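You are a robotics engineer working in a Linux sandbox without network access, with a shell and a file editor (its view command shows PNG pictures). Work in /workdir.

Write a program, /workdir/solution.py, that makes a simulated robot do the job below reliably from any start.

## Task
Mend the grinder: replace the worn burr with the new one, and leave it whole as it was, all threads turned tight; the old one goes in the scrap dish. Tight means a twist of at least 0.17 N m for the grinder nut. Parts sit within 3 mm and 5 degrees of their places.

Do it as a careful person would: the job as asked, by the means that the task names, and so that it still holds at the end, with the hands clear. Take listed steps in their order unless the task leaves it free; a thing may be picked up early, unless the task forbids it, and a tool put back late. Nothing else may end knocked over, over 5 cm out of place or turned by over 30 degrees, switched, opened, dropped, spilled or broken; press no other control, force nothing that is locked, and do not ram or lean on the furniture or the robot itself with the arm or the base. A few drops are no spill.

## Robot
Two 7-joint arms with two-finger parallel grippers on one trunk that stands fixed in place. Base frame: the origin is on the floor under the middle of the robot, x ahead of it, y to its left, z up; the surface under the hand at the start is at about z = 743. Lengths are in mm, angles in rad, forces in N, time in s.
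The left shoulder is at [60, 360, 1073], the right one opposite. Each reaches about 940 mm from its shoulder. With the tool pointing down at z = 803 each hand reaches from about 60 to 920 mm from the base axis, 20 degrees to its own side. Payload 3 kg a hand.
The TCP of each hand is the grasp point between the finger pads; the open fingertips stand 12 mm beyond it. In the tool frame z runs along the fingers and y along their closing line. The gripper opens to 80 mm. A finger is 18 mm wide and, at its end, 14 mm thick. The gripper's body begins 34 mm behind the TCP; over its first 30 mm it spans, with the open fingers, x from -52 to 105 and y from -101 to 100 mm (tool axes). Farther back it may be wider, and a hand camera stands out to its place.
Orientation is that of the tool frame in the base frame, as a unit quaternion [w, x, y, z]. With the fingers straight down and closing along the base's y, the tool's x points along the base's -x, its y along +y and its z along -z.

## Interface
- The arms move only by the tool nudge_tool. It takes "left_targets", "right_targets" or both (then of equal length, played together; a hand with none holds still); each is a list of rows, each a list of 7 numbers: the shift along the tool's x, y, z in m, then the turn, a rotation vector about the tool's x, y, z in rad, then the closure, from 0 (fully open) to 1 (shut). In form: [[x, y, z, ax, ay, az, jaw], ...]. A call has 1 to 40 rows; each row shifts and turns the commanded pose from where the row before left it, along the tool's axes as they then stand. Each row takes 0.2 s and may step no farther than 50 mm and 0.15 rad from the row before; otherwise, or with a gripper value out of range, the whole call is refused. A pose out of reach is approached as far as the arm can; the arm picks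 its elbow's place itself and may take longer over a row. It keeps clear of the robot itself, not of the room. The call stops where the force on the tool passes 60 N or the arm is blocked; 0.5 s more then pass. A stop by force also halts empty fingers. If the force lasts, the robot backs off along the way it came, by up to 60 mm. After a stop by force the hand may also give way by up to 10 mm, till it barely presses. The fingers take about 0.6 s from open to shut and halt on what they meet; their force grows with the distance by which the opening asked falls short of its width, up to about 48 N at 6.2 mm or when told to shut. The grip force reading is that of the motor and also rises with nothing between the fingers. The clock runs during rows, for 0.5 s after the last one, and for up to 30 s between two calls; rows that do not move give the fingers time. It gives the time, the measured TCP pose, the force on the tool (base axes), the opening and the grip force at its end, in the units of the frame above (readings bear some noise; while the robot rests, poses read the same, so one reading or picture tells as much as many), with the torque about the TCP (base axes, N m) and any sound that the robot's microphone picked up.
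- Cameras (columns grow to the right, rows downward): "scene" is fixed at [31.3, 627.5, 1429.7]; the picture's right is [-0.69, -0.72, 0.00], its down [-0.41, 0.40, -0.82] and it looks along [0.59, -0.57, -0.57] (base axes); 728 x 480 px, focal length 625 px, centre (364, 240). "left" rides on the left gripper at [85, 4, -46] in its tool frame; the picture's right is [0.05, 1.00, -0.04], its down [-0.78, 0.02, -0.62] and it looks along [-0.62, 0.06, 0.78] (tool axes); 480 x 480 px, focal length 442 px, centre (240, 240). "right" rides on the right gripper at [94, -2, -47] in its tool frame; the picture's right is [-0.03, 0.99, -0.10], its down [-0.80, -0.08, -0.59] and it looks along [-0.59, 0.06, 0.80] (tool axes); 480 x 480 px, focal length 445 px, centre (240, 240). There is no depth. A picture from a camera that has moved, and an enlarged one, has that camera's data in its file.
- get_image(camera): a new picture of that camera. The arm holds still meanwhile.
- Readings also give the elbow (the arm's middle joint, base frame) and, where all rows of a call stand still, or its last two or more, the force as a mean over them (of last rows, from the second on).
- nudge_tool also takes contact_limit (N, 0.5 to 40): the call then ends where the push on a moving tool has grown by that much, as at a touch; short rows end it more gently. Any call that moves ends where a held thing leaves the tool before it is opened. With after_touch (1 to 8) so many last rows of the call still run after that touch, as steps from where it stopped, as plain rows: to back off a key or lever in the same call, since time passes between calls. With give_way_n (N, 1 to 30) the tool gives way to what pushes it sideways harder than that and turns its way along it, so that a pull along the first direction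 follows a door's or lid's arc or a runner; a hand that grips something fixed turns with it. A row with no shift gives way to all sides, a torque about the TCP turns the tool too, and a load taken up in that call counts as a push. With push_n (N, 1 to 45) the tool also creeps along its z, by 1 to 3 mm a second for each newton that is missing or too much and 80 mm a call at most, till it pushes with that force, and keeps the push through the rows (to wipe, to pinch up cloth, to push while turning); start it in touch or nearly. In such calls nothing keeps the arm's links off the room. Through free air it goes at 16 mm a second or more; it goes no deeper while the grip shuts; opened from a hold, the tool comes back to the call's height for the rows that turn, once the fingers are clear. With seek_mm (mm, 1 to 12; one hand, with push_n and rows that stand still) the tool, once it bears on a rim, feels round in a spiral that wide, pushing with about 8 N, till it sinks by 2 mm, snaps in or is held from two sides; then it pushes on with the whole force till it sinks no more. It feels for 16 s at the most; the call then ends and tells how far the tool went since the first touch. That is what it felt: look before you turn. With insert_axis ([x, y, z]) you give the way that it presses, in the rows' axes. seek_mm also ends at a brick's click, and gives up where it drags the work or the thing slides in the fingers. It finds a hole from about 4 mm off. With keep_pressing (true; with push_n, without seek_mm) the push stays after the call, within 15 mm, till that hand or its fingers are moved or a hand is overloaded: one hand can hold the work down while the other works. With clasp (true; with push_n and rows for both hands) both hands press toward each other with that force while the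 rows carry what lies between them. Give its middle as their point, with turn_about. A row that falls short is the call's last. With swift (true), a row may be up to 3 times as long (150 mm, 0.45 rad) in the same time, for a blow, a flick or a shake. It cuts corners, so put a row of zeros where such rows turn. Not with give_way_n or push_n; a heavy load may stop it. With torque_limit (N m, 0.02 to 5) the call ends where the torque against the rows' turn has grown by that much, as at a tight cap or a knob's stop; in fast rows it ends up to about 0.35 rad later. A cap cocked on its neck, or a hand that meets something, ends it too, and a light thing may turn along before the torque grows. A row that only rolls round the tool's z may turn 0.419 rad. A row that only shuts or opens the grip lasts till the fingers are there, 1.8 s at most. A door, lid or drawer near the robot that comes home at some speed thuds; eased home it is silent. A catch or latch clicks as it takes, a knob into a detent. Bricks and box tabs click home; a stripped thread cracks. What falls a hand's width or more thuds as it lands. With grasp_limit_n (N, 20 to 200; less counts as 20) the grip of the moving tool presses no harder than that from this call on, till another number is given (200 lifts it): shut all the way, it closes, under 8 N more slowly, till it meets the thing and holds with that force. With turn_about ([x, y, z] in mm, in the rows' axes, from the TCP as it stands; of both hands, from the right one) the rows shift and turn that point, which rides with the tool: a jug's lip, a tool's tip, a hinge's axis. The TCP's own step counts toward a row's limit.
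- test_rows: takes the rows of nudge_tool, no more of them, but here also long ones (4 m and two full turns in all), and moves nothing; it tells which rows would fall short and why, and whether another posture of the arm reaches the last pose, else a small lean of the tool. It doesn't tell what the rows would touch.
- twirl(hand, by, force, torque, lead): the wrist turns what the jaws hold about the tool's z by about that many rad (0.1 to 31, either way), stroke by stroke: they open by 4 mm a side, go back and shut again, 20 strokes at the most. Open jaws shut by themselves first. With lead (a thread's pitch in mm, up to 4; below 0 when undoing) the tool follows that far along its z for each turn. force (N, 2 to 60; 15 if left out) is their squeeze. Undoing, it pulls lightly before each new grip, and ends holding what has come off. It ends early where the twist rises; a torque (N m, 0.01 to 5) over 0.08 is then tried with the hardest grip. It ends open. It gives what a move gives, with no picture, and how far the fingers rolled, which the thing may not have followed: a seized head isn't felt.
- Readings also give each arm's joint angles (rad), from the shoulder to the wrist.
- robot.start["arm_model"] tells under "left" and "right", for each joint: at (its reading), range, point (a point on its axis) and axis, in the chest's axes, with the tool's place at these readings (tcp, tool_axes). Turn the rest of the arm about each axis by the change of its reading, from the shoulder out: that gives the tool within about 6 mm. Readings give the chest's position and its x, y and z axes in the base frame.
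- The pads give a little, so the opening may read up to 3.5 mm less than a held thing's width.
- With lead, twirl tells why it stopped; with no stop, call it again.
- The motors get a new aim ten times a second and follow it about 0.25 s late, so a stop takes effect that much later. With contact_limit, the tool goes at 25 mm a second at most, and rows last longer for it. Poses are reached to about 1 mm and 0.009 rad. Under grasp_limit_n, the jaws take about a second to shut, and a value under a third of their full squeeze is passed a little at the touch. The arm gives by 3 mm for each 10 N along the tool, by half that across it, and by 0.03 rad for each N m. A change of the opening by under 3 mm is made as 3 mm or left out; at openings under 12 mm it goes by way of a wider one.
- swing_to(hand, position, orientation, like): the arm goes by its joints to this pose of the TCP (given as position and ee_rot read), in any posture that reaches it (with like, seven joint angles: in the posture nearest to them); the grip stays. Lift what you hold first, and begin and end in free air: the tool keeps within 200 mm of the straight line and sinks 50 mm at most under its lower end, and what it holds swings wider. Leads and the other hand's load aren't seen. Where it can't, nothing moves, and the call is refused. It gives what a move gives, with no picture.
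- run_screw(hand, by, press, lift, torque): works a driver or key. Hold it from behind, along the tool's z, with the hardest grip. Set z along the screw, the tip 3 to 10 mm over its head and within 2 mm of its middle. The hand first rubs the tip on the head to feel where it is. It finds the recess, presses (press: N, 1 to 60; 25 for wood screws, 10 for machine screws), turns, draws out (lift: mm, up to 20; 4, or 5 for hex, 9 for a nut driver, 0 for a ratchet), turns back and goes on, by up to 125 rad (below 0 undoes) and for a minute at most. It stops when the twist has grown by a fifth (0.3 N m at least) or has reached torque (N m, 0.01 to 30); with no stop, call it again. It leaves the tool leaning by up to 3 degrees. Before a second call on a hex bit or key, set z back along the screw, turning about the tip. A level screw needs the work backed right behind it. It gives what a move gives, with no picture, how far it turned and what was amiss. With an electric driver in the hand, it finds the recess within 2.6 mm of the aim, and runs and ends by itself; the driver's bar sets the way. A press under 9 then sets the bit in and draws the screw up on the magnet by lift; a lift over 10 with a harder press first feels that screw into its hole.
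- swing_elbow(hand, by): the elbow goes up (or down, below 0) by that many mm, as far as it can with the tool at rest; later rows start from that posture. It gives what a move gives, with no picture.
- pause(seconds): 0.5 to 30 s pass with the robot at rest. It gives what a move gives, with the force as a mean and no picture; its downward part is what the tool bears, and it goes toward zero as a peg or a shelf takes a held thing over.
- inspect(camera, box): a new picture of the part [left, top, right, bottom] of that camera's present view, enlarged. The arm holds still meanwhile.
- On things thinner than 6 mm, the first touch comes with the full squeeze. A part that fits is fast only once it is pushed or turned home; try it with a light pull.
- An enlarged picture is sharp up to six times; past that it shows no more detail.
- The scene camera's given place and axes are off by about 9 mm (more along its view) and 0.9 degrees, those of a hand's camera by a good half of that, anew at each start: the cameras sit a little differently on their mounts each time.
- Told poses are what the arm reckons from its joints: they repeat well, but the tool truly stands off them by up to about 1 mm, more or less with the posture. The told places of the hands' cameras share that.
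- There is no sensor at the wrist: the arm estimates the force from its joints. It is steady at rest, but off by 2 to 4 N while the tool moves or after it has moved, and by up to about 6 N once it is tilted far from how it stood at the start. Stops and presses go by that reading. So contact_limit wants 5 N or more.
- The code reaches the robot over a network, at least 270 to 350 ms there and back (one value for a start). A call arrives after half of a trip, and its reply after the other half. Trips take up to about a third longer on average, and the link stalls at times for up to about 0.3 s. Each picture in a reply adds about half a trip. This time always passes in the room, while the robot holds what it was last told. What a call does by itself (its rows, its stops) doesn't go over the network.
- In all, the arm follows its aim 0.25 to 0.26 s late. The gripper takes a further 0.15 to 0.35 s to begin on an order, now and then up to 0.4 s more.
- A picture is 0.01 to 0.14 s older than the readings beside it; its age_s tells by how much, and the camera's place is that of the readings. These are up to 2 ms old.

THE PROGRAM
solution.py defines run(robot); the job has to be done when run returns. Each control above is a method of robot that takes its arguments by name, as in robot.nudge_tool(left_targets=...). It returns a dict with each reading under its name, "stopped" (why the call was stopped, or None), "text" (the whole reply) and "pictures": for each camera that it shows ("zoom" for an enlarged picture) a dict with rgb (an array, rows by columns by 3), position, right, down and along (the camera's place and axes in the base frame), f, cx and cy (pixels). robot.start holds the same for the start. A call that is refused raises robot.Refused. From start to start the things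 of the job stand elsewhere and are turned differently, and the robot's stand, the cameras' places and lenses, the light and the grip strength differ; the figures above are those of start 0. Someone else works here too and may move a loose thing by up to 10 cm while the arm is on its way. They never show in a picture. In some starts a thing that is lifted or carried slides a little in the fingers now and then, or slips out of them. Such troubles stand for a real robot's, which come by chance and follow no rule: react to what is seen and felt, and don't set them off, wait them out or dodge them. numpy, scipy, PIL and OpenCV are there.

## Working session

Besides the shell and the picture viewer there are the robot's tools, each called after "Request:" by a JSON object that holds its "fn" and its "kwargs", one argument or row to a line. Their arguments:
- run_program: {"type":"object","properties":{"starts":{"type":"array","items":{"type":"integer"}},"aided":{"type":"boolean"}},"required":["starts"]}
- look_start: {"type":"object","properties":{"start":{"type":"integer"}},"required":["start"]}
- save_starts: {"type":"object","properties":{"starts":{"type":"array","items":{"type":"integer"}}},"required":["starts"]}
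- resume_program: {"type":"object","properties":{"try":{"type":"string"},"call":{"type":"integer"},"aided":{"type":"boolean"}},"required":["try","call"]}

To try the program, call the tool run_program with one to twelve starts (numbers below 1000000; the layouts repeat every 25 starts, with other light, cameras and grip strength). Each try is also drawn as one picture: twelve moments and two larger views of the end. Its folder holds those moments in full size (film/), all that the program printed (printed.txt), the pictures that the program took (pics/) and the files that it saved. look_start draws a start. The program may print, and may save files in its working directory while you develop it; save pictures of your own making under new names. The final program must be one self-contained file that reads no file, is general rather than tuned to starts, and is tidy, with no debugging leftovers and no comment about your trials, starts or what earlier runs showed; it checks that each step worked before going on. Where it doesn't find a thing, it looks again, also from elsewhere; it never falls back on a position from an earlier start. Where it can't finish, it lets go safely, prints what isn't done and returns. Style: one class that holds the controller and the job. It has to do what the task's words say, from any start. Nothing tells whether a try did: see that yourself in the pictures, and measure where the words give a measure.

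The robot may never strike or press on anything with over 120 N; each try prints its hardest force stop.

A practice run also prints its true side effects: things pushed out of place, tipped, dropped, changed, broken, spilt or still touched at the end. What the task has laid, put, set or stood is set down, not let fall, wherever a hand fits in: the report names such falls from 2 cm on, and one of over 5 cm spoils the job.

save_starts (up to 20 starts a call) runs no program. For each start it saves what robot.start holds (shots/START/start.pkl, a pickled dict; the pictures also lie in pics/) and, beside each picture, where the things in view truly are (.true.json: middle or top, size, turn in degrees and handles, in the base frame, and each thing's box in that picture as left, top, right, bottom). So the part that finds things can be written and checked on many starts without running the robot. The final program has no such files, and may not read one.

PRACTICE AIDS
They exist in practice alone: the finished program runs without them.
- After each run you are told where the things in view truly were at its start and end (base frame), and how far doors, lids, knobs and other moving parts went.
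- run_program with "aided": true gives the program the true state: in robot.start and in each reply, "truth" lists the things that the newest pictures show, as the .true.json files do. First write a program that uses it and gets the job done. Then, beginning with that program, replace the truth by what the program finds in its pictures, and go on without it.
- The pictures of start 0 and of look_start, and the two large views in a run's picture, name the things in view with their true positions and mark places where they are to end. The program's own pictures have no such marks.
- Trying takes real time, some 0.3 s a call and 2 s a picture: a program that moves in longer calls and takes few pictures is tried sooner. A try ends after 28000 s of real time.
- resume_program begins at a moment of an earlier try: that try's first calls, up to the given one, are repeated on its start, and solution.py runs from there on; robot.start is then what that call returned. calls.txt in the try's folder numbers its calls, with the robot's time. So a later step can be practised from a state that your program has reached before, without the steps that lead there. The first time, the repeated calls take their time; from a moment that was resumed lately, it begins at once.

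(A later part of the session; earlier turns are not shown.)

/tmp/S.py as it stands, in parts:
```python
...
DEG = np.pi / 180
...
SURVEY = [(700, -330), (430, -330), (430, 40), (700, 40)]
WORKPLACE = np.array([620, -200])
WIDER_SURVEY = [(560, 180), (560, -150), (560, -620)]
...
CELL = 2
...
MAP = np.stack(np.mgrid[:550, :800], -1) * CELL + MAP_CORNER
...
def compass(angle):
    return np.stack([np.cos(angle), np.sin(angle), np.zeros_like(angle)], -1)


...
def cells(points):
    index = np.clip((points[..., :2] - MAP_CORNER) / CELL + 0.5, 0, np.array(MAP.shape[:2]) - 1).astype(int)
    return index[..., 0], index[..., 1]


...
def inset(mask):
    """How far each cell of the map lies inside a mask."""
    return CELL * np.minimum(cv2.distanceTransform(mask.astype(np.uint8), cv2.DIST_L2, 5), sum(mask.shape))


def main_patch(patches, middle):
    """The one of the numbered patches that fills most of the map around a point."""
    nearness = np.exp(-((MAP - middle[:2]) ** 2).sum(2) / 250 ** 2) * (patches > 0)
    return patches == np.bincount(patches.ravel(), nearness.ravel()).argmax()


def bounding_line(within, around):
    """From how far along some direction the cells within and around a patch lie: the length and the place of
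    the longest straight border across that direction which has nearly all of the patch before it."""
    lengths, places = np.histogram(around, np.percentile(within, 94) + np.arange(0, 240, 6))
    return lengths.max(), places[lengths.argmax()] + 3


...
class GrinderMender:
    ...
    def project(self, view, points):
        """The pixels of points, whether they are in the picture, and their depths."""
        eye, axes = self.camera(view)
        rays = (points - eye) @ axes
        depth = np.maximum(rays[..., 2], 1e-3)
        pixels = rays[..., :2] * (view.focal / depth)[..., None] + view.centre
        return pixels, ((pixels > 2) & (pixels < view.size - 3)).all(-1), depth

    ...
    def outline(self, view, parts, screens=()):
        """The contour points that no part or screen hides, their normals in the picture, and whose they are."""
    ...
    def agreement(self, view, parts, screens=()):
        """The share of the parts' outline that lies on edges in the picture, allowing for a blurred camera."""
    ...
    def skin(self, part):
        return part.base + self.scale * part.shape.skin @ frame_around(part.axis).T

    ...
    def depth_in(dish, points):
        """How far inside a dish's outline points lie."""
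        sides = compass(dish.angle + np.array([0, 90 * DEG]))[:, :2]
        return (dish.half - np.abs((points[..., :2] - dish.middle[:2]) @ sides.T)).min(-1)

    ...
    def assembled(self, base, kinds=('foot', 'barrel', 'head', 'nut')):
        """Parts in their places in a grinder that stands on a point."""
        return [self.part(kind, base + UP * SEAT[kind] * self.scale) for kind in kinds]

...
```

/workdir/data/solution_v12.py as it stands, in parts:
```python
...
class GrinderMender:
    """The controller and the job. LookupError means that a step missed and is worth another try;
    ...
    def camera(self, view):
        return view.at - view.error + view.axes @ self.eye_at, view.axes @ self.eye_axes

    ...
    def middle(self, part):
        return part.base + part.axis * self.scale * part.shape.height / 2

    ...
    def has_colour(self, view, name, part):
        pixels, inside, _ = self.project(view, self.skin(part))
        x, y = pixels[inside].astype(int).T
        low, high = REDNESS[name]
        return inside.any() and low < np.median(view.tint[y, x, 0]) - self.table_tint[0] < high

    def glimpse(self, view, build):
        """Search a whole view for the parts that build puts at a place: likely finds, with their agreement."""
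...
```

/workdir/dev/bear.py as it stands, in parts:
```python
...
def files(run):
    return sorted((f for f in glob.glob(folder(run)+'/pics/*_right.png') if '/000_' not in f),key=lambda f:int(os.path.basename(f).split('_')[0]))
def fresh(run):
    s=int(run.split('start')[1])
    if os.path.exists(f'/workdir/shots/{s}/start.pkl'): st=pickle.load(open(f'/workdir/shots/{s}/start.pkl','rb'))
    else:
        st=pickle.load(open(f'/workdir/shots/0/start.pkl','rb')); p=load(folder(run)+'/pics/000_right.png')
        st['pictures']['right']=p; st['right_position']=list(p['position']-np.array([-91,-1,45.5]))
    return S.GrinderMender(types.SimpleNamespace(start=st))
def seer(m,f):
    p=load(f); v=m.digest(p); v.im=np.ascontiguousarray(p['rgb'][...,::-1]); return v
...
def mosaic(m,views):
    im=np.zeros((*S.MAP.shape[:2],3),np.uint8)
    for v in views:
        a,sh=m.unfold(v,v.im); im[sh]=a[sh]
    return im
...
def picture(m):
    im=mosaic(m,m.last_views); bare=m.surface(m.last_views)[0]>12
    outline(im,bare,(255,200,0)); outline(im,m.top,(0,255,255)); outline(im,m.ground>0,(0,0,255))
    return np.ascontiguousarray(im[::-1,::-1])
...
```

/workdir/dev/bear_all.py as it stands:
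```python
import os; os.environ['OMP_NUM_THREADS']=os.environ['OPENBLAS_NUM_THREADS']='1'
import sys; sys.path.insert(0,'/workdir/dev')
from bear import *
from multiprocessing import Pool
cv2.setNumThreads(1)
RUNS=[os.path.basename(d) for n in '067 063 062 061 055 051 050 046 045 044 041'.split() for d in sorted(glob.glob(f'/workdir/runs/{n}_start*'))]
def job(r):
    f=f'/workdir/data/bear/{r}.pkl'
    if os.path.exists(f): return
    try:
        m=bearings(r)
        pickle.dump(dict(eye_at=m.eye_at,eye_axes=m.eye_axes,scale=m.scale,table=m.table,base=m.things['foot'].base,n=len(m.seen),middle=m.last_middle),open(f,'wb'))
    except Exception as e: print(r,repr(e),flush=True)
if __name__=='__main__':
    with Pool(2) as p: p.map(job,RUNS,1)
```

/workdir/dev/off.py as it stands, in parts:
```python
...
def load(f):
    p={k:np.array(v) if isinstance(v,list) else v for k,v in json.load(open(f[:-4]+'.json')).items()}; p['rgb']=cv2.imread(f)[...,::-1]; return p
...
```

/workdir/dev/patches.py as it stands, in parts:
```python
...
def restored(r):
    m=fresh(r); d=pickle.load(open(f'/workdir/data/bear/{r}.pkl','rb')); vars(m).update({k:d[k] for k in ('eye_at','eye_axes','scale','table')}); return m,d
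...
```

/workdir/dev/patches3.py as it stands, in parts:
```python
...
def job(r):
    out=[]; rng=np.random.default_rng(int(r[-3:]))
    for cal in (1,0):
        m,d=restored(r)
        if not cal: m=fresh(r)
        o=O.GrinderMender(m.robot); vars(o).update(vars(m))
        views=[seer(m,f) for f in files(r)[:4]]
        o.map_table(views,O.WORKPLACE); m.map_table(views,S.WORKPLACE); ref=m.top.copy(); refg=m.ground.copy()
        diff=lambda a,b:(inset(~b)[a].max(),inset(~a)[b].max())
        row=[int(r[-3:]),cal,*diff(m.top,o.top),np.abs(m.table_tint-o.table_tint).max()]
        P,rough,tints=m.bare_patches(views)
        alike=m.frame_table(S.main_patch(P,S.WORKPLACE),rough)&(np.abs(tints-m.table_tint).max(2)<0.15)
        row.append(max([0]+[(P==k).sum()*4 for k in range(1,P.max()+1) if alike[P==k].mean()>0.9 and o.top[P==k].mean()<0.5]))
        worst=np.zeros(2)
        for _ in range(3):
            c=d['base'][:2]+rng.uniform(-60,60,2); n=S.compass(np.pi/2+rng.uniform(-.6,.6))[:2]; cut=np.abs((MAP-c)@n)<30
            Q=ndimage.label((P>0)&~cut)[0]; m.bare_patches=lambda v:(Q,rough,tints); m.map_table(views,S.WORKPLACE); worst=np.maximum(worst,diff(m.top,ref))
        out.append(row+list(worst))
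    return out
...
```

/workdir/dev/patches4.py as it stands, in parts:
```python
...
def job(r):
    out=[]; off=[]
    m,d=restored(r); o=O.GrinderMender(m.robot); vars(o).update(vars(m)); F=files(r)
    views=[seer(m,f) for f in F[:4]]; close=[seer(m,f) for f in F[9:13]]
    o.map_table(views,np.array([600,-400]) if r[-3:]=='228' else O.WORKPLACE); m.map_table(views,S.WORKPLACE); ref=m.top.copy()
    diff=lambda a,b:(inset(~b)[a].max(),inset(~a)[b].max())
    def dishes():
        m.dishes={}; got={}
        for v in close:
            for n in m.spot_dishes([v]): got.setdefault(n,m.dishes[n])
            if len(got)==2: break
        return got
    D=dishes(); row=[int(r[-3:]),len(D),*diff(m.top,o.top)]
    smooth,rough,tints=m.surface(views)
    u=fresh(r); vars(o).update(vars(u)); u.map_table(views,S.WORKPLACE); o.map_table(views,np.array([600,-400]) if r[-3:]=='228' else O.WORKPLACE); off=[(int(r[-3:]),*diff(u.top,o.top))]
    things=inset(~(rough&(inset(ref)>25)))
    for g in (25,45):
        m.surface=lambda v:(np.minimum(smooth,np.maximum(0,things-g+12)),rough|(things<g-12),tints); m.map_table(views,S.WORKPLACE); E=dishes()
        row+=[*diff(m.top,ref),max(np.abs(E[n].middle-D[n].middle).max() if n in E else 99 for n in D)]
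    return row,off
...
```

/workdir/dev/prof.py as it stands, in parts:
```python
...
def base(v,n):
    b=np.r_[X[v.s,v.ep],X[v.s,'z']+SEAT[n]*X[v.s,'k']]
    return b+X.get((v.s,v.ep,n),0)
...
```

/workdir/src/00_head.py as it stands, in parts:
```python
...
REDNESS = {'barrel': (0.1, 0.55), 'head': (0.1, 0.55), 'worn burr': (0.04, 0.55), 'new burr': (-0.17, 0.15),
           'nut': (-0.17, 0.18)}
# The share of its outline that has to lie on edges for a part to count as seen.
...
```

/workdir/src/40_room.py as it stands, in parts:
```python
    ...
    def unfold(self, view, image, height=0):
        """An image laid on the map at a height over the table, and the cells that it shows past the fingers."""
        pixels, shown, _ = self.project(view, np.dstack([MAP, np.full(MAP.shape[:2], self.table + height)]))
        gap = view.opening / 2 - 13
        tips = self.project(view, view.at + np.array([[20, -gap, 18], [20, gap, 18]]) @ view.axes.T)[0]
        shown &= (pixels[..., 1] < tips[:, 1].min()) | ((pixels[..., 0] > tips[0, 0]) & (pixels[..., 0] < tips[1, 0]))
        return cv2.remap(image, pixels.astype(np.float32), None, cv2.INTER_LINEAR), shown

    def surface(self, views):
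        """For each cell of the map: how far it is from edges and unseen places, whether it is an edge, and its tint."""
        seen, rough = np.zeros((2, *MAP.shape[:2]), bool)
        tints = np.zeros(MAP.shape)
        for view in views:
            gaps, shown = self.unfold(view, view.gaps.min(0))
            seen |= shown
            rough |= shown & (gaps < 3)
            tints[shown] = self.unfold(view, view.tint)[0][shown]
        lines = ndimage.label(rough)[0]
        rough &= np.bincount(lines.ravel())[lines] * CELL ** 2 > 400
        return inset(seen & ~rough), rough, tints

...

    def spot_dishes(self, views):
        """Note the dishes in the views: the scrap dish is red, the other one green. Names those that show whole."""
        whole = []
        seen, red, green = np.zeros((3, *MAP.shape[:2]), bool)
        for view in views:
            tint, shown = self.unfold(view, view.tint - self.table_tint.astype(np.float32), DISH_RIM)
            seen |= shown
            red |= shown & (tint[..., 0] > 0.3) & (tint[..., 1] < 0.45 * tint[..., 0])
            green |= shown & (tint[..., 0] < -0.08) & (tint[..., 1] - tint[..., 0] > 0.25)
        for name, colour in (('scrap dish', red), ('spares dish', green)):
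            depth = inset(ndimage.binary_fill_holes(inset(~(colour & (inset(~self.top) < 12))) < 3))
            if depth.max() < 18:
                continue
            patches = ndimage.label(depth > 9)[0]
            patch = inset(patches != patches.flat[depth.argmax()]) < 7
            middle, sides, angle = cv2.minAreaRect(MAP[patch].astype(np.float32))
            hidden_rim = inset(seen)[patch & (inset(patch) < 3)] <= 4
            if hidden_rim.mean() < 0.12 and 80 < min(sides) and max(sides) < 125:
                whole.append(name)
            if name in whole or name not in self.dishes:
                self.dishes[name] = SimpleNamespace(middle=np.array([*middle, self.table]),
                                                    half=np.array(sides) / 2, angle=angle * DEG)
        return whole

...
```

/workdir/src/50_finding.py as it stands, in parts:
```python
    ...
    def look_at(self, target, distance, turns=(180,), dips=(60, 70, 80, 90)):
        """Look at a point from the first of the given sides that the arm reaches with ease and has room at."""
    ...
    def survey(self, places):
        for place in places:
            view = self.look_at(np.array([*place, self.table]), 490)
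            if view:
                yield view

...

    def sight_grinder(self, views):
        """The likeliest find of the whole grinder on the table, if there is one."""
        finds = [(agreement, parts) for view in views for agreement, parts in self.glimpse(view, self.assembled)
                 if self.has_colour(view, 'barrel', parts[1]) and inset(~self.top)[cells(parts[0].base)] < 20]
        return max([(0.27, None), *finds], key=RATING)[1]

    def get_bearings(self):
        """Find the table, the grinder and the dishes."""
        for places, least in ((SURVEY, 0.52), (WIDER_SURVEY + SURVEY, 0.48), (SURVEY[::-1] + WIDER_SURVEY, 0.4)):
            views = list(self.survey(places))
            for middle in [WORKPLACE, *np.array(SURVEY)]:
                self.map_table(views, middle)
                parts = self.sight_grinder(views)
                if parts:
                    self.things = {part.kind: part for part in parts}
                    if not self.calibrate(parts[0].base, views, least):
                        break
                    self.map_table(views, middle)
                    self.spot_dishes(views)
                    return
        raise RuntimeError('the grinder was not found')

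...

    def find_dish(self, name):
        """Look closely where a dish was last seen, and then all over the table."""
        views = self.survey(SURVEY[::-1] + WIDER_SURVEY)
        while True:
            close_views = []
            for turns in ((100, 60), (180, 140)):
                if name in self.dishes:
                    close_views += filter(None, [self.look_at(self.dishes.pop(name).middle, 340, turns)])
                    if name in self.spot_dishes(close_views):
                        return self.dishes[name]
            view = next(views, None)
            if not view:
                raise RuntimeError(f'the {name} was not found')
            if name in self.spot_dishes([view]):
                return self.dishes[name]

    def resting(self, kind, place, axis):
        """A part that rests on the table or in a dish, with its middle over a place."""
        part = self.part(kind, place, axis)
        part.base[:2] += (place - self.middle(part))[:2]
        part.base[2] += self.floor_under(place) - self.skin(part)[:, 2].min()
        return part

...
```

View /workdir/pics/bear.png

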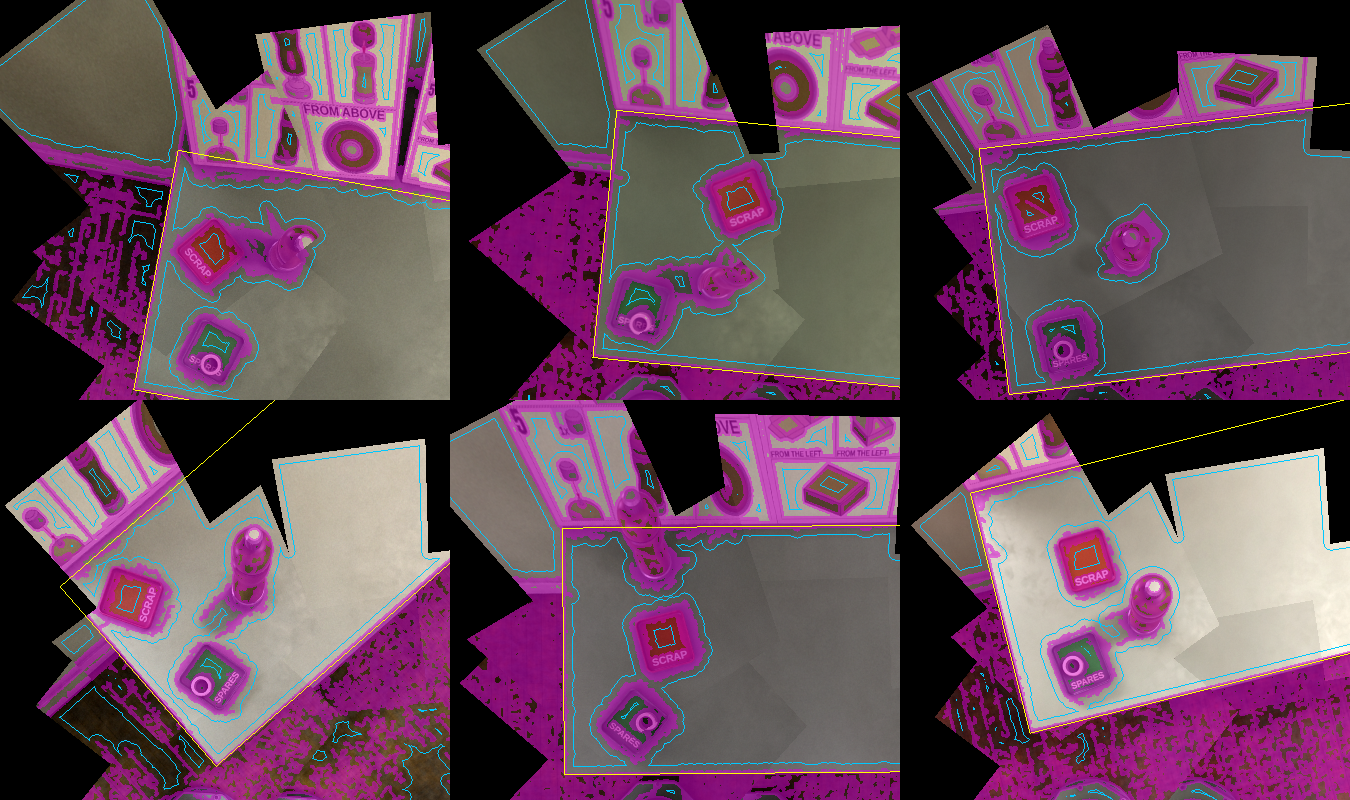

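```bash
cd /workdir && python3 - <<'EOF'
p='src/40_room.py'; s=open(p).read()
a=s.index("    def surface"); b=s.index("    def spot_dishes")
s=s[:a]+'''    def bare_patches(self, views):
        """The stretches of the map without edges, numbered; the edges; and the tints."""
        seen, rough = np.zeros((2, *MAP.shape[:2]), bool)
        tints = np.full(MAP.shape, np.inf)
        for view in views:
            gaps, shown = self.unfold(view, view.gaps.min(0))
            seen |= shown
            rough |= shown & (gaps < 3)
            tints[shown] = self.unfold(view, view.tint)[0][shown]
        lines = ndimage.label(rough)[0]
        rough &= np.bincount(lines.ravel())[lines] * CELL ** 2 > 400
        return ndimage.label(inset(seen & ~rough) > 12)[0], rough, tints

    def frame_table(self, patches, rough, alike):
        """The table is the rectangle round its bare patches; behind the things, it goes on leftward as far as its
        near half keeps its colour. The leaflets lean on the wall at its far side. Gives the strip that it lies in."""
        bare = inset(~patches) < 15
        ahead, leftward = (compass((np.arange(-55, 55.1, 0.5) + turn) * DEG)[:, :2] for turn in (0, 90))
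        within, around = MAP[bare][::20], MAP[rough & (inset(~bare) < 4)]
        far, near, left = (np.array([bounding_line(within @ way, around @ way) for way in ways]).T
                           for ways in (ahead, -ahead, leftward))
        best = np.argmax(far[0] + 2 * near[0] + left[0])
        beyond, past_leaflet = (MAP @ ahead[way] - far[1, way] for way in (best, far[0].argmax()))
        depth, sideways = 6 - np.percentile(beyond[bare], 0.5), MAP @ leftward[best]
        strip = (beyond < 5) & (beyond > -depth)
        sideways -= sideways[bare].max()
        counts, ends = np.histogram(sideways[alike & strip & (beyond < -depth / 2)], np.arange(0, 250, 8))
        end = ends[1:][counts * CELL ** 2 / 8 > 0.3 * depth].max(initial=4)
        self.top = strip & (sideways < end) & (sideways > sideways[bare].min() - 100)
        self.ground = np.clip(1.5 * np.maximum(beyond, past_leaflet * ~bare), 0, 290).astype(np.float32)
        return strip

    def map_table(self, views, middle):
        """Map the table from the bare patch round a point. The things and their shadows can cut the bare stretch
        in pieces, so large patches of the same colour that lie in line with it belong to the table too."""
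        patches, rough, tints = self.bare_patches(views)
        table = main_patch(patches, middle)
        self.table_tint = np.median(tints[table], 0)
        alike = np.abs(tints - self.table_tint).max(2) < 0.15
        in_line = alike & self.frame_table(table, rough, alike)
        for number in np.flatnonzero(np.bincount(patches[patches > 0]) * CELL ** 2 > 16000):
            if in_line[patches == number].mean() > 0.85:
                table |= patches == number
        self.frame_table(table, rough, alike)

'''+s[b:]
open(p,'w').write(s)
p='dev/bear.py'; s=open(p).read()
s=s.replace("m.surface(m.last_views)[0]>12","m.bare_patches(m.last_views)[0]>0"); open(p,'w').write(s)
p='dev/patches4.py'; s=open(p).read()
s=s.replace("smooth,rough,tints=m.surface(views)","P,rough,tints=m.bare_patches(views)")
s=s.replace("m.surface=lambda v:(np.minimum(smooth,np.maximum(0,things-g+12)),","Q=ndimage.label((P>0)&(things>g))[0]; m.bare_patches=lambda v:(Q,")
open(p,'w').write(s)
EOF
cd dev && time python3 patches4.py
```

```text
128 start dishes grown shrunk | 25: grown shrunk dish | 45: grown shrunk dish
as seen 0
[]
25 5
[[226.   2.   0.   0.  38.   0.   0.  38.   0.   0.]
 [151.   2.   0.   0.  56.   6.   0.  59.   6.   0.]
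 [158.   2.   0.   0.  26.   2.   0.   2.   2.   0.]
 [139.   2.   0.   0.   4. 167.  99.   4. 165.  99.]
 [129.   2.   2.   0.  57.   6.   1.  57.   6.   1.]]
45 8
[[226.   2.   0.   0.  38.   0.   0.  38.   0.   0.]
 [189.   2.   0.   0.   2.   4.   0.   4. 188.  99.]
 [176.   2.   0.   0.   2.   2.   0.  56.   2.   0.]
 [151.   2.   0.   0.  56.   6.   0.  59.   6.   0.]
 [139.   2.   0.   0.   4. 167.  99.   4. 165.  99.]
 [126.   2.   0.   0.   6.   9.   0.  52.   0.   0.]
 [129.   2.   2.   0.  57.   6.   1.  57.   6.   1.]
 [132.   2.   0.   0.   7.   4.   0.   6.  65.   5.]]
uncalibrated [[131. 160.   4.]]
real	3m15.748s
user	5m45.633s
sys	0m24.680s
```

```bash
cd /workdir && rm -rf /tmp/src2 && cp -r src /tmp/src2 && sed -i 's/^        self.top = strip & (sideways < end)/        self.counts = counts * CELL ** 2 \/ 8 \/ depth\n&/' /tmp/src2/40_room.py && cat > /tmp/cnt.py <<'EOF'
import sys; sys.path.insert(0,'/workdir/dev')
from patches import *
def job(r):
    m,d=restored(r); views=[seer(m,f) for f in files(r)[:4]]; m.map_table(views,S.WORKPLACE); a=m.counts[2:].max(); b=0
    if int(r[-3:])%25 in (14,7):
        ref=m.top; P,rough,tints=m.bare_patches(views); things=inset(~(rough&(inset(ref)>25))); g=45
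        Q=ndimage.label((P>0)&(things>g))[0]; m.bare_patches=lambda v:(Q,rough|(things<g-12),tints); m.map_table(views,S.WORKPLACE)
        if r[-3:] in '139 189 132': print(r,m.counts.round(2))
    return int(r[-3:]),a
if __name__=='__main__':
    R=[r for r in RUNS if os.path.exists(f'/workdir/data/bear/{r}.pkl')]
    with Pool(2) as p: A=np.array(p.map(job,R,4))
    print(A[np.argsort(-A[:,1])[:8]].T); print([r for r in RUNS if r not in R])
EOF
SRC=/tmp/src2 python3 /tmp/cnt.py; pgrep -f "dev/bear_all.py" | wc -l; cat /tmp/bear_all.log
```

```text
061_start189 [0.36 0.31 0.28 0.33 0.44 0.47 0.48 0.48 0.48 0.48 0.48 0.48 0.19 0.   0.   0.   0.01 0.04 0.07 0.1  0.12 0.13 0.14 0.15 0.15 0.16 0.16 0.16 0.16 0.15 0.15]
046_start139 [0.38 0.35 0.3  0.33 0.44 0.47 0.49 0.49 0.5  0.49 0.49 0.49 0.31 0.   0.   0.   0.   0.   0.   0.   0.   0.02 0.03 0.04 0.04 0.05 0.05 0.06 0.06 0.05 0.05]
045_start132 [0.5  0.5  0.5  0.5  0.5  0.5  0.49 0.46 0.41 0.36 0.32 0.27 0.23 0.18 0.14 0.09 0.06 0.01 0.   0.   0.   0.   0.   0.   0.   0.   0.   0.   0.   0.   0.  ]
[[229.   129.   204.   104.   154.   138.   188.   214.  ]
 [  0.2    0.2    0.19   0.16   0.15   0.15   0.14   0.12]]
['062_start206', '051_start164', '046_start146', '041_start105']
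3
```

```bash
cd /workdir && pkill -f "dev/bear_all.py"; python3 - <<'EOF'
p='/workdir/src/40_room.py'; s=open(p).read()
s=s.replace("> 0.3 * depth]","> 0.36 * depth]"); open(p,'w').write(s)
p='/workdir/src/50_finding.py'; s=open(p).read()
a=s.index("    def find_dish"); b=s.index("    def resting")
s=s[:a]+'''    def check_dish(self, name):
        """Look closely where a dish was last seen, from two sides if need be. Tells whether it shows whole."""
        views = []
        for turns in ((100, 60), (180, 140)):
            if name in self.dishes:
                views += filter(None, [self.look_at(self.dishes.pop(name).middle, 340, turns)])
                if name in self.spot_dishes(views):
                    return True
        return False

    def find_dish(self, name):
        """Look for a dish where it was, and then all over the table, which is mapped anew as a last resort."""
        if self.check_dish(name):
            return self.dishes[name]
        views = []
        for view in self.survey(SURVEY[::-1] + WIDER_SURVEY):
            views.append(view)
            if name in self.spot_dishes([view]) or self.check_dish(name):
                return self.dishes[name]
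        self.map_table(views, WORKPLACE)
        self.spot_dishes(views)
        if not self.check_dish(name):
            raise RuntimeError(f'the {name} was not found')
        return self.dishes[name]

'''+s[b:]
open(p,'w').write(s)
EOF
```

```text
(no output)
```

```bash
cd /workdir && grep -c check_dish src/50_finding.py; grep -c "0.36 \* depth" src/40_room.py; dmesg 2>/dev/null | grep -i "killed process" | tail -2; cat > /tmp/sm.py <<'EOF'
import sys; sys.path.insert(0,'/workdir/dev')
from patches import *
import bear_all
for r in ['062_start206', '051_start164', '046_start146', '041_start105']:
    t=time.time(); bear_all.job(r); print(r,time.time()-t,os.path.exists(f'/workdir/data/bear/{r}.pkl'))
ims=[]
for r in ('067_start228','067_start231','062_start206', '051_start164', '046_start146', '041_start105'):
    m,d=restored(r); F=files(r)
    far=[f for f in F[9:-1] if (load(f)['position'][2]-m.table)/-load(f)['along'][2]>450] if r[:3]=='067' else F[:4]
    views=[seer(m,f) for f in far]; m.map_table(views,S.WORKPLACE); print(r,len(views),m.spot_dishes(views))
    im=mosaic(m,views); P,rough,_=m.bare_patches(views); outline(im,P>0,(255,200,0)); outline(im,m.top,(0,255,255))
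    ims.append(im[::-1,::-1][50:500,50:750])
cv2.imwrite('/workdir/pics/bear.png',cv2.resize(np.vstack([np.hstack(ims[:3]),np.hstack(ims[3:])]),None,fx=.7,fy=.7,interpolation=cv2.INTER_AREA))
EOF
timeout 400 python3 /tmp/sm.py
```

```text
4
1
062_start206 RuntimeError('the grinder was not found')
062_start206 23.126965045928955 False
051_start164 14.364899396896362 True
046_start146 15.117486715316772 True
041_start105 13.817066669464111 True
067_start228 7 ['scrap dish', 'spares dish']
067_start231 8 ['scrap dish', 'spares dish']Traceback (most recent call last):
  File "/tmp/sm.py", line 8, in <module>
    m,d=restored(r); F=files(r)
        ~~~~~~~~^^^
  File "/workdir/dev/patches.py", line 9, in restored
    m=fresh(r); d=pickle.load(open(f'/workdir/data/bear/{r}.pkl','rb')); vars(m).update({k:d[k] for k in ('eye_at','eye_axes','scale','table')}); return m,d
                              ~~~~^^^^^^^^^^^^^^^^^^^^^^^^^^^^^^^^^^^^
FileNotFoundError: [Errno 2] No such file or directory: '/workdir/data/bear/062_start206.pkl'
```

View /workdir/pics/bear.png

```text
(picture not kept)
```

Request:
{"fn": "save_starts", "kwargs": {
  "starts": [206,106,131,156,181]
}}

```text
shots/206: start.pkl, pics/000_scene.true.json, pics/000_right.true.json, pics/000_left.true.json
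shots/106: start.pkl, pics/000_scene.true.json, pics/000_right.true.json, pics/000_left.true.json
shots/131: start.pkl, pics/000_scene.true.json, pics/000_right.true.json, pics/000_left.true.json
shots/156: start.pkl, pics/000_scene.true.json, pics/000_right.true.json, pics/000_left.true.json
shots/181: start.pkl, pics/000_scene.true.json, pics/000_right.true.json, pics/000_left.true.json
```

```bash
cd /workdir && head -45 runs/062_start206/calls.txt | awk '{printf "%s:%s:%s ", $1,$2,substr($4,1,5)}'; echo; cat > /tmp/g.py <<'EOF'
import sys; sys.path.insert(0,'/workdir/dev')
from patches import *
O=types.ModuleType('O'); exec(open('/workdir/data/solution_v12.py').read(),O.__dict__)
r='062_start206'; F=files(r)
for name in ('new','old'):
    m=fresh(r); W=S.WORKPLACE
    if name=='old': m=O.GrinderMender(m.robot); W=O.WORKPLACE
    views=[seer(m,f) for f in F[:4]]; m.map_table(views,W); print(name,cv2.minAreaRect(MAP[m.top].astype(np.float32)),m.table_tint)
    for i,v in enumerate(views):
        print(i,[(round(a,2),p[0].base[:2].round().tolist(),bool(m.has_colour(v,'barrel',p[1]))) for a,p in m.glimpse(v,m.assembled) if a>0.18])
ims=[cv2.resize(cv2.imread(f),(240,240)) for f in F[:18]]
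cv2.imwrite('/workdir/pics/bear.png',np.vstack([np.hstack(ims[i:i+6]) for i in (0,6,12)]))
EOF
python3 /tmp/g.py
```

```text
1:1.9:nudge 2:2.2:test_ 3:4.2:nudge 4:4.5:get_i 5:5.1:test_ 6:7.6:nudge 7:7.9:get_i 8:8.5:test_ 9:11.3:nudge 10:11.7:get_i 11:12.3:test_ 12:14.4:nudge 13:14.7:get_i 14:18.0:test_ 15:19.6:nudge 16:19.9:get_i 17:20.6:test_ 18:21.1:test_ 19:21.5:test_ 20:21.9:test_ 21:22.3:test_ 22:22.8:test_ 23:23.1:test_ 24:26.3:nudge 25:26.6:get_i 26:27.2:test_ 27:32.2:nudge 28:32.6:get_i 29:33.5:test_ 30:36.5:nudge 31:39.7:nudge 32:40.0:get_i 33:51.3:test_ 34:54.3:nudge 35:54.6:get_i 36:55.3:test_ 37:57.1:nudge 38:57.5:get_i 39:58.2:test_ 40:61.6:nudge 41:62.0:get_i 42:63.5:test_ 43:65.8:nudge 44:70.3:nudge 45:70.7:get_i 
new ((599.0, -248.0), (832.0, 494.0), 90.0) [0.06 0.14]
0 [(np.float64(0.18), [864.0, -292.0], False)]
1 []
2 [(np.float64(0.19), [417.0, 24.0], False)]
3 [(np.float64(0.21), [496.0, 4.0], False), (np.float64(0.28), [775.0, -16.0], True), (np.float64(0.4), [761.0, -20.0], True)]
old ((599.0, -248.0), (832.0, 494.0), 90.0) [0.06 0.14]
0 [(np.float64(0.18), [864.0, -292.0], False)]
1 []
2 [(np.float64(0.19), [417.0, 24.0], False)]
3 [(np.float64(0.21), [496.0, 4.0], False), (np.float64(0.28), [775.0, -16.0], True), (np.float64(0.4), [761.0, -20.0], True)]
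```

View /workdir/pics/bear.png

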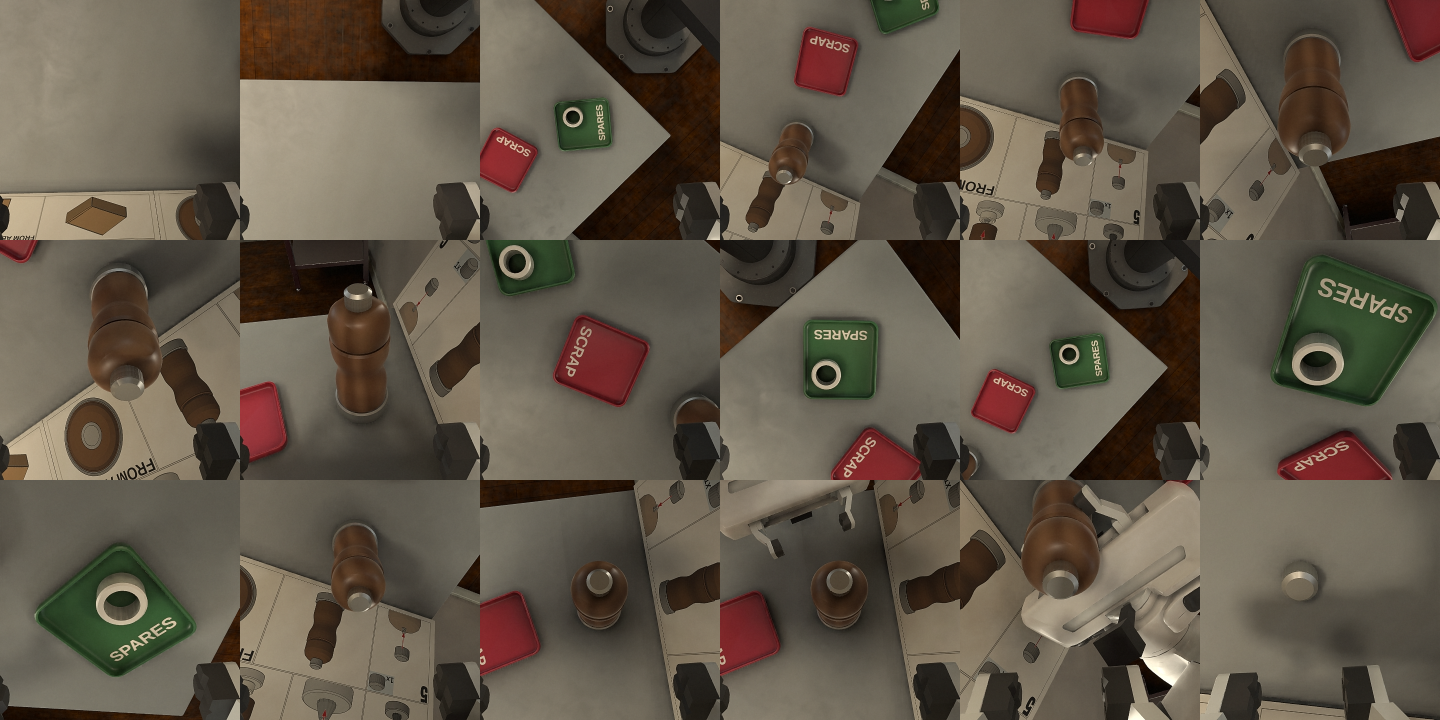

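```bash
cd /workdir && cat > dev/margins.py <<'EOF'
"""margins of the thresholds used before anything is touched"""
from patches import *
def job(r):
    u=fresh(r); F=files(r); views=[seer(u,f) for f in F[:4]]; u.map_table(views,S.WORKPLACE)
    m,d=restored(r)
    finds=[(a,np.linalg.norm((p[0].base-d['base'])[:2])<40) for v in views for a,p in u.glimpse(v,u.assembled) if u.has_colour(v,'barrel',p[1]) and inset(~u.top)[S.cells(p[0].base)]<20]
    true,false=max([0]+[a for a,k in finds if k]),max([0]+[a for a,k in finds if not k])
    m.map_table(views,S.WORKPLACE); m.spot_dishes(views); first=len(m.dishes); got={}
    for f in F[9:13]:
        v=seer(m,f)
        for n in m.spot_dishes([v]):
            D=m.dishes[n]; t,sh=m.unfold(v,v.tint-m.table_tint.astype(np.float32),12)
            got.setdefault(n,[*np.median(t[sh&(m.depth_in(D,MAP)>3)],0),*sorted(2*D.half)])
    parts=m.assembled(d['base']); near=[seer(m,f) for f in F[4:9]]
    def redness(v,p):
        px,ins,_=m.project(v,m.skin(p)); x,y=px[ins].astype(int).T; return np.median(v.tint[y,x,0])-m.table_tint[0]
    return [int(r[-3:]),true,false,true-false,first,*got['scrap dish'],*got['spares dish'],np.mean([m.agreement(v,parts) for v in near]),redness(near[0],parts[1]),redness(near[2],parts[2]),redness(near[2],parts[3]),m.scale,m.table]
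if __name__=='__main__':
    R=[r for r in RUNS if os.path.exists(f'/workdir/data/bear/{r}.pkl')]
    with Pool(2,maxtasksperchild=4) as p: A=np.array(p.map(job,R,2))
    np.save('/tmp/margins.npy',A); print(len(A))
    for i,n in enumerate('start true false lead dishes r0 r1 rmin rmax g0 g1 gmin gmax agree barrel head nut scale table'.split()):
        if i: k=np.argsort(A[:,i]); print(n,A[k[:4],i],np.median(A[:,i]).round(2),A[k[-4:],i],A[k[[0,1,-1]],0])
    print('red ratio',np.sort(A[:,6]/A[:,5])[-4:],'green diff',np.sort(A[:,10]-A[:,9])[:4])
EOF
cd dev && time python3 margins.py
```

```text
131
true [0.28 0.28 0.33 0.34] 0.54 [0.7  0.7  0.72 0.73] [139. 191. 148.]
false [0. 0. 0. 0.] 0.0 [0.27 0.3  0.33 0.35] [222. 224. 202.]
lead [0.12 0.15 0.17 0.18] 0.49 [0.68 0.7  0.7  0.7 ] [202. 181. 111.]
dishes [2. 2. 2. 2.] 2.0 [2. 2. 2. 2.] [222. 223. 113.]
r0 [0.73 0.76 0.77 0.8 ] 0.95 [1.12 1.12 1.12 1.18] [204. 198. 141.]
r1 [-0.21 -0.18 -0.15 -0.14] 0.08 [0.39 0.42 0.42 0.46] [141. 140. 213.]
rmin [92.96 93.35 93.41 93.61] 98.52 [101.86 101.94 102.04 102.38] [123. 173. 166.]
rmax [102.56 102.71 102.91 103.05] 106.63 [110.05 110.11 110.68 113.12] [187. 212. 166.]
g0 [-0.53 -0.51 -0.51 -0.49] -0.39 [-0.33 -0.33 -0.32 -0.25] [228. 157. 146.]
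g1 [0.16 0.2  0.21 0.21] 0.29 [0.36 0.37 0.37 0.39] [163. 142. 201.]
gmin [80.01 92.79 92.8  93.14] 97.88 [100.92 101.12 101.12 101.56] [110. 118. 228.]
gmax [ 94.22 101.61 101.96 102.1 ] 106.2 [109.22 109.38 109.82 110.33] [110. 162. 170.]
agree [0.17 0.22 0.28 0.32] 0.66 [0.75 0.75 0.75 0.75] [156. 106. 112.]
barrel [0.21 0.21 0.23 0.23] 0.29 [0.35 0.36 0.37 0.37] [160. 139. 146.]
head [0.18 0.21 0.21 0.21] 0.27 [0.34 0.35 0.35 0.35] [160. 158. 146.]
nut [-0.03  0.01  0.02  0.02] 0.08 [0.15 0.15 0.17 0.18] [160. 215. 219.]
scale [0.94 0.94 0.94 0.94] 0.98 [1.04 1.04 1.04 1.05] [155. 151. 146.]
table [728.83 729.29 729.33 729.44] 742.98 [749.09 749.26 749.3  750.02] [149. 199. 203.]
red ratio [0.4  0.42 0.43 0.49] green diff [0.46 0.5  0.54 0.54]
real	4m32.194s
user	8m24.646s
sys	0m12.693s
```

```bash
cd /workdir && rm data/bear/*start106.pkl data/bear/*start131.pkl data/bear/*start156.pkl data/bear/*start181.pkl && python3 - <<'EOF'
p='/workdir/src/40_room.py'; s=open(p).read()
s=s.replace("(tint[..., 1] < 0.45 * tint[..., 0])","(tint[..., 0] - tint[..., 1] > 0.22)").replace("and 80 < min(sides)","and 85 < min(sides)"); open(p,'w').write(s)
p='/workdir/src/50_finding.py'; s=open(p).read()
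s=s.replace("def sight_grinder(self, views):\n        \"\"\"The likeliest find of the whole grinder on the table, if there is one.","def sight_grinder(self, views, least):\n        \"\"\"The likeliest find of the whole grinder on the table, if one has at least so much agreement.")
s=s.replace("max([(0.27, None), *finds]","max([(least, None), *finds]").replace("self.sight_grinder(views)","self.sight_grinder(views, least - 0.26)"); open(p,'w').write(s)
p='/workdir/src/00_head.py'; s=open(p).read()
s=s.replace("'nut': (-0.17, 0.18)","'nut': (-0.17, 0.2)"); open(p,'w').write(s)
EOF
cat > dev/dishes_all.py <<'EOF'
"""old and new dish rule on the pictures of whole tries"""
from patches import *
O=types.ModuleType('O'); exec(open('/workdir/data/solution_v12.py').read(),O.__dict__)
def quick(m,f):
    p=load(f); axes=np.array([p['right'],p['down'],p['along']]).T@np.linalg.inv(m.mount[1])
    logs=np.log(cv2.GaussianBlur(p['rgb'].astype(np.float32),(0,0),1.35)+4)
    return types.SimpleNamespace(at=p['position']-axes@m.mount[0],axes=axes,error=np.zeros(3),focal=p['f'],centre=np.array([p['cx'],p['cy']])-.5,size=np.array([480,480]),tint=logs[...,:2]-logs[...,1:],opening=80)
def gap(m,a,b):
    pts=a.middle[:2]+(np.array([[1,0],[0,1],[-1,0],[0,-1]])*a.half)@S.compass(a.angle+np.array([0,np.pi/2]))[:,:2]
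    return np.abs(m.depth_in(b,pts)).max()
def job(r):
    m,d=restored(r); F=files(r); views=[seer(m,f) for f in F[:4]]; o=O.GrinderMender(m.robot); vars(o).update(vars(m)); o.dishes={}
    m.map_table(views,S.WORKPLACE); o.map_table(views,O.WORKPLACE); V=[quick(m,f) for f in F]; out=[]
    m.spot_dishes(views); first=dict(m.dishes); ref={}
    for n in first:
        v=min(V[9:13],key=lambda v:np.linalg.norm(m.project(v,first[n].middle)[0]-240)+abs(m.project(v,first[n].middle)[2]-340))
        ok=n in m.spot_dishes([v]); ref[n]=m.dishes[n]
        if not ok: print(r,n,'not whole in its close view',flush=True)
    for i,v in list(enumerate(V))[9:]:
        if not any(m.project(v,D.middle)[1] for D in ref.values()) or m.camera(v)[1][2,2]>-.7: continue
        for k,x in enumerate((o,m)):
            for n in x.spot_dishes([v]): out.append((int(r[-3:]),i,k,n=='scrap dish',gap(m,x.dishes[n],ref[n])))
    return out
if __name__=='__main__':
    A=np.load('/tmp/margins.npy'); pick={*A[np.argsort(A[:,5]-A[:,6])[:8],0],*A[np.argsort(-A[:,14])[:6],0],110,*range(198,234)}-{228,231}
    R=[r for r in RUNS if os.path.exists(f'/workdir/data/bear/{r}.pkl') and int(r[-3:]) in pick]
    with Pool(2,maxtasksperchild=4) as p: A=np.array(sum(p.map(job,R,1),[]))
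    for k in (0,1):
        B=A[A[:,2]==k]; print('old new'.split()[k],len(R),'whole',len(B),'off by >4:',(B[:,4]>4).sum(),'>8:',(B[:,4]>8).sum()); print(B[np.argsort(-B[:,4])[:12]][:,[0,1,3,4]].T.round())
EOF
cd dev && time python3 dishes_all.py
```

```text
old 40 whole 876 off by >4: 235 >8: 62
[[198. 201. 212. 216. 216. 110. 201. 216. 202. 146. 201. 201.]
 [ 14.  16.  16.  48.  49.  49.  27.  33.  16.  14.  34.  35.]
 [  0.   0.   1.   1.   1.   1.   0.   1.   1.   0.   0.   0.]
 [ 27.  26.  24.  24.  24.  24.  22.  22.  21.  21.  20.  20.]]
new 40 whole 1080 off by >4: 304 >8: 73
[[210. 212. 216. 170. 216. 204. 216. 146. 201. 201. 227. 146.]
 [ 44.  16.  48.  23.  49.  44.  33.  14.  34.  35.  16.  11.]
 [  1.   1.   1.   1.   1.   1.   1.   0.   0.   0.   1.   0.]
 [ 25.  24.  24.  24.  24.  23.  22.  21.  20.  20.  20.  20.]]
real	2m11.091s
user	3m48.927s
sys	0m13.430s
```

```bash
cd /workdir && rm -rf /tmp/src2 && cp -r src /tmp/src2 && sed -i 's/angle=angle \* DEG)$/angle=angle * DEG, patch=patch, fill=patch.sum() * 4 \/ np.prod(sides), hull=cv2.contourArea(cv2.convexHull(MAP[patch].astype(np.float32))) \/ np.prod(sides), hid=hidden_rim.mean())/' /tmp/src2/40_room.py && python3 - <<'EOF'
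s=open('/workdir/dev/dishes_all.py').read()
s=s.replace("for k,x in enumerate((o,m)):","for k,x in [(1,m)]:").replace("gap(m,x.dishes[n],ref[n])))","gap(m,x.dishes[n],ref[n]),x.dishes[n].fill,x.dishes[n].hull,x.dishes[n].hid,ref[n].fill,ref[n].hull,*sorted(2*x.dishes[n].half)))")
s=s[:s.index("    for k in (0,1):")]+'''    np.save('/tmp/da.npy',A); B=A[np.argsort(-A[:,4])[:48:2]]; ims=[]
    print('ref fill',np.unique(A[:,8])[:4],'ref hull',np.unique(A[:,9])[:4])
    for c in (5,6):
        for t in (.8,.85,.88,.9,.93): k=A[:,c]>t; print(c,t,k.sum(),(A[k,4]>8).sum(),(A[k,4]>12).sum())
    for row in B:
        r=[r for r in R if int(r[-3:])==row[0]][0]; m,d=restored(r); F=files(r); m.map_table([seer(m,f) for f in F[:4]],S.WORKPLACE); v=seer(m,F[int(row[1])]); m.spot_dishes([v]); D=m.dishes['scrap dish' if row[3] else 'spares dish']
        im,sh=m.unfold(v,v.im,12); im[~sh]//=2; outline(im,D.patch,(0,255,255)); i,j=S.cells(D.middle); im=cv2.resize(im[i-50:i+50,j-50:j+50],(170,170)); cv2.putText(im,f'{row[4]:.0f} {row[5]:.2f} {row[6]:.2f}',(2,12),0,.45,(255,255,255),1); ims.append(im)
    cv2.imwrite('/workdir/pics/bear.png',np.vstack([np.hstack(ims[i:i+8]) for i in range(0,24,8)]))
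'''
open('/workdir/dev/dishes_fill.py','w').write(s)
EOF
cd dev && SRC=/tmp/src2 python3 dishes_fill.py
```

```text
ref fill [0.75 0.81 0.85 0.97] ref hull [0.94 0.96 0.96 0.97]
5 0.8 896 38 14
5 0.85 853 31 11
5 0.88 823 28 11
5 0.9 801 26 9
5 0.93 778 22 6
6 0.8 1012 54 20
6 0.85 966 44 14
6 0.88 922 34 12
6 0.9 889 32 11
6 0.93 820 24 7
```

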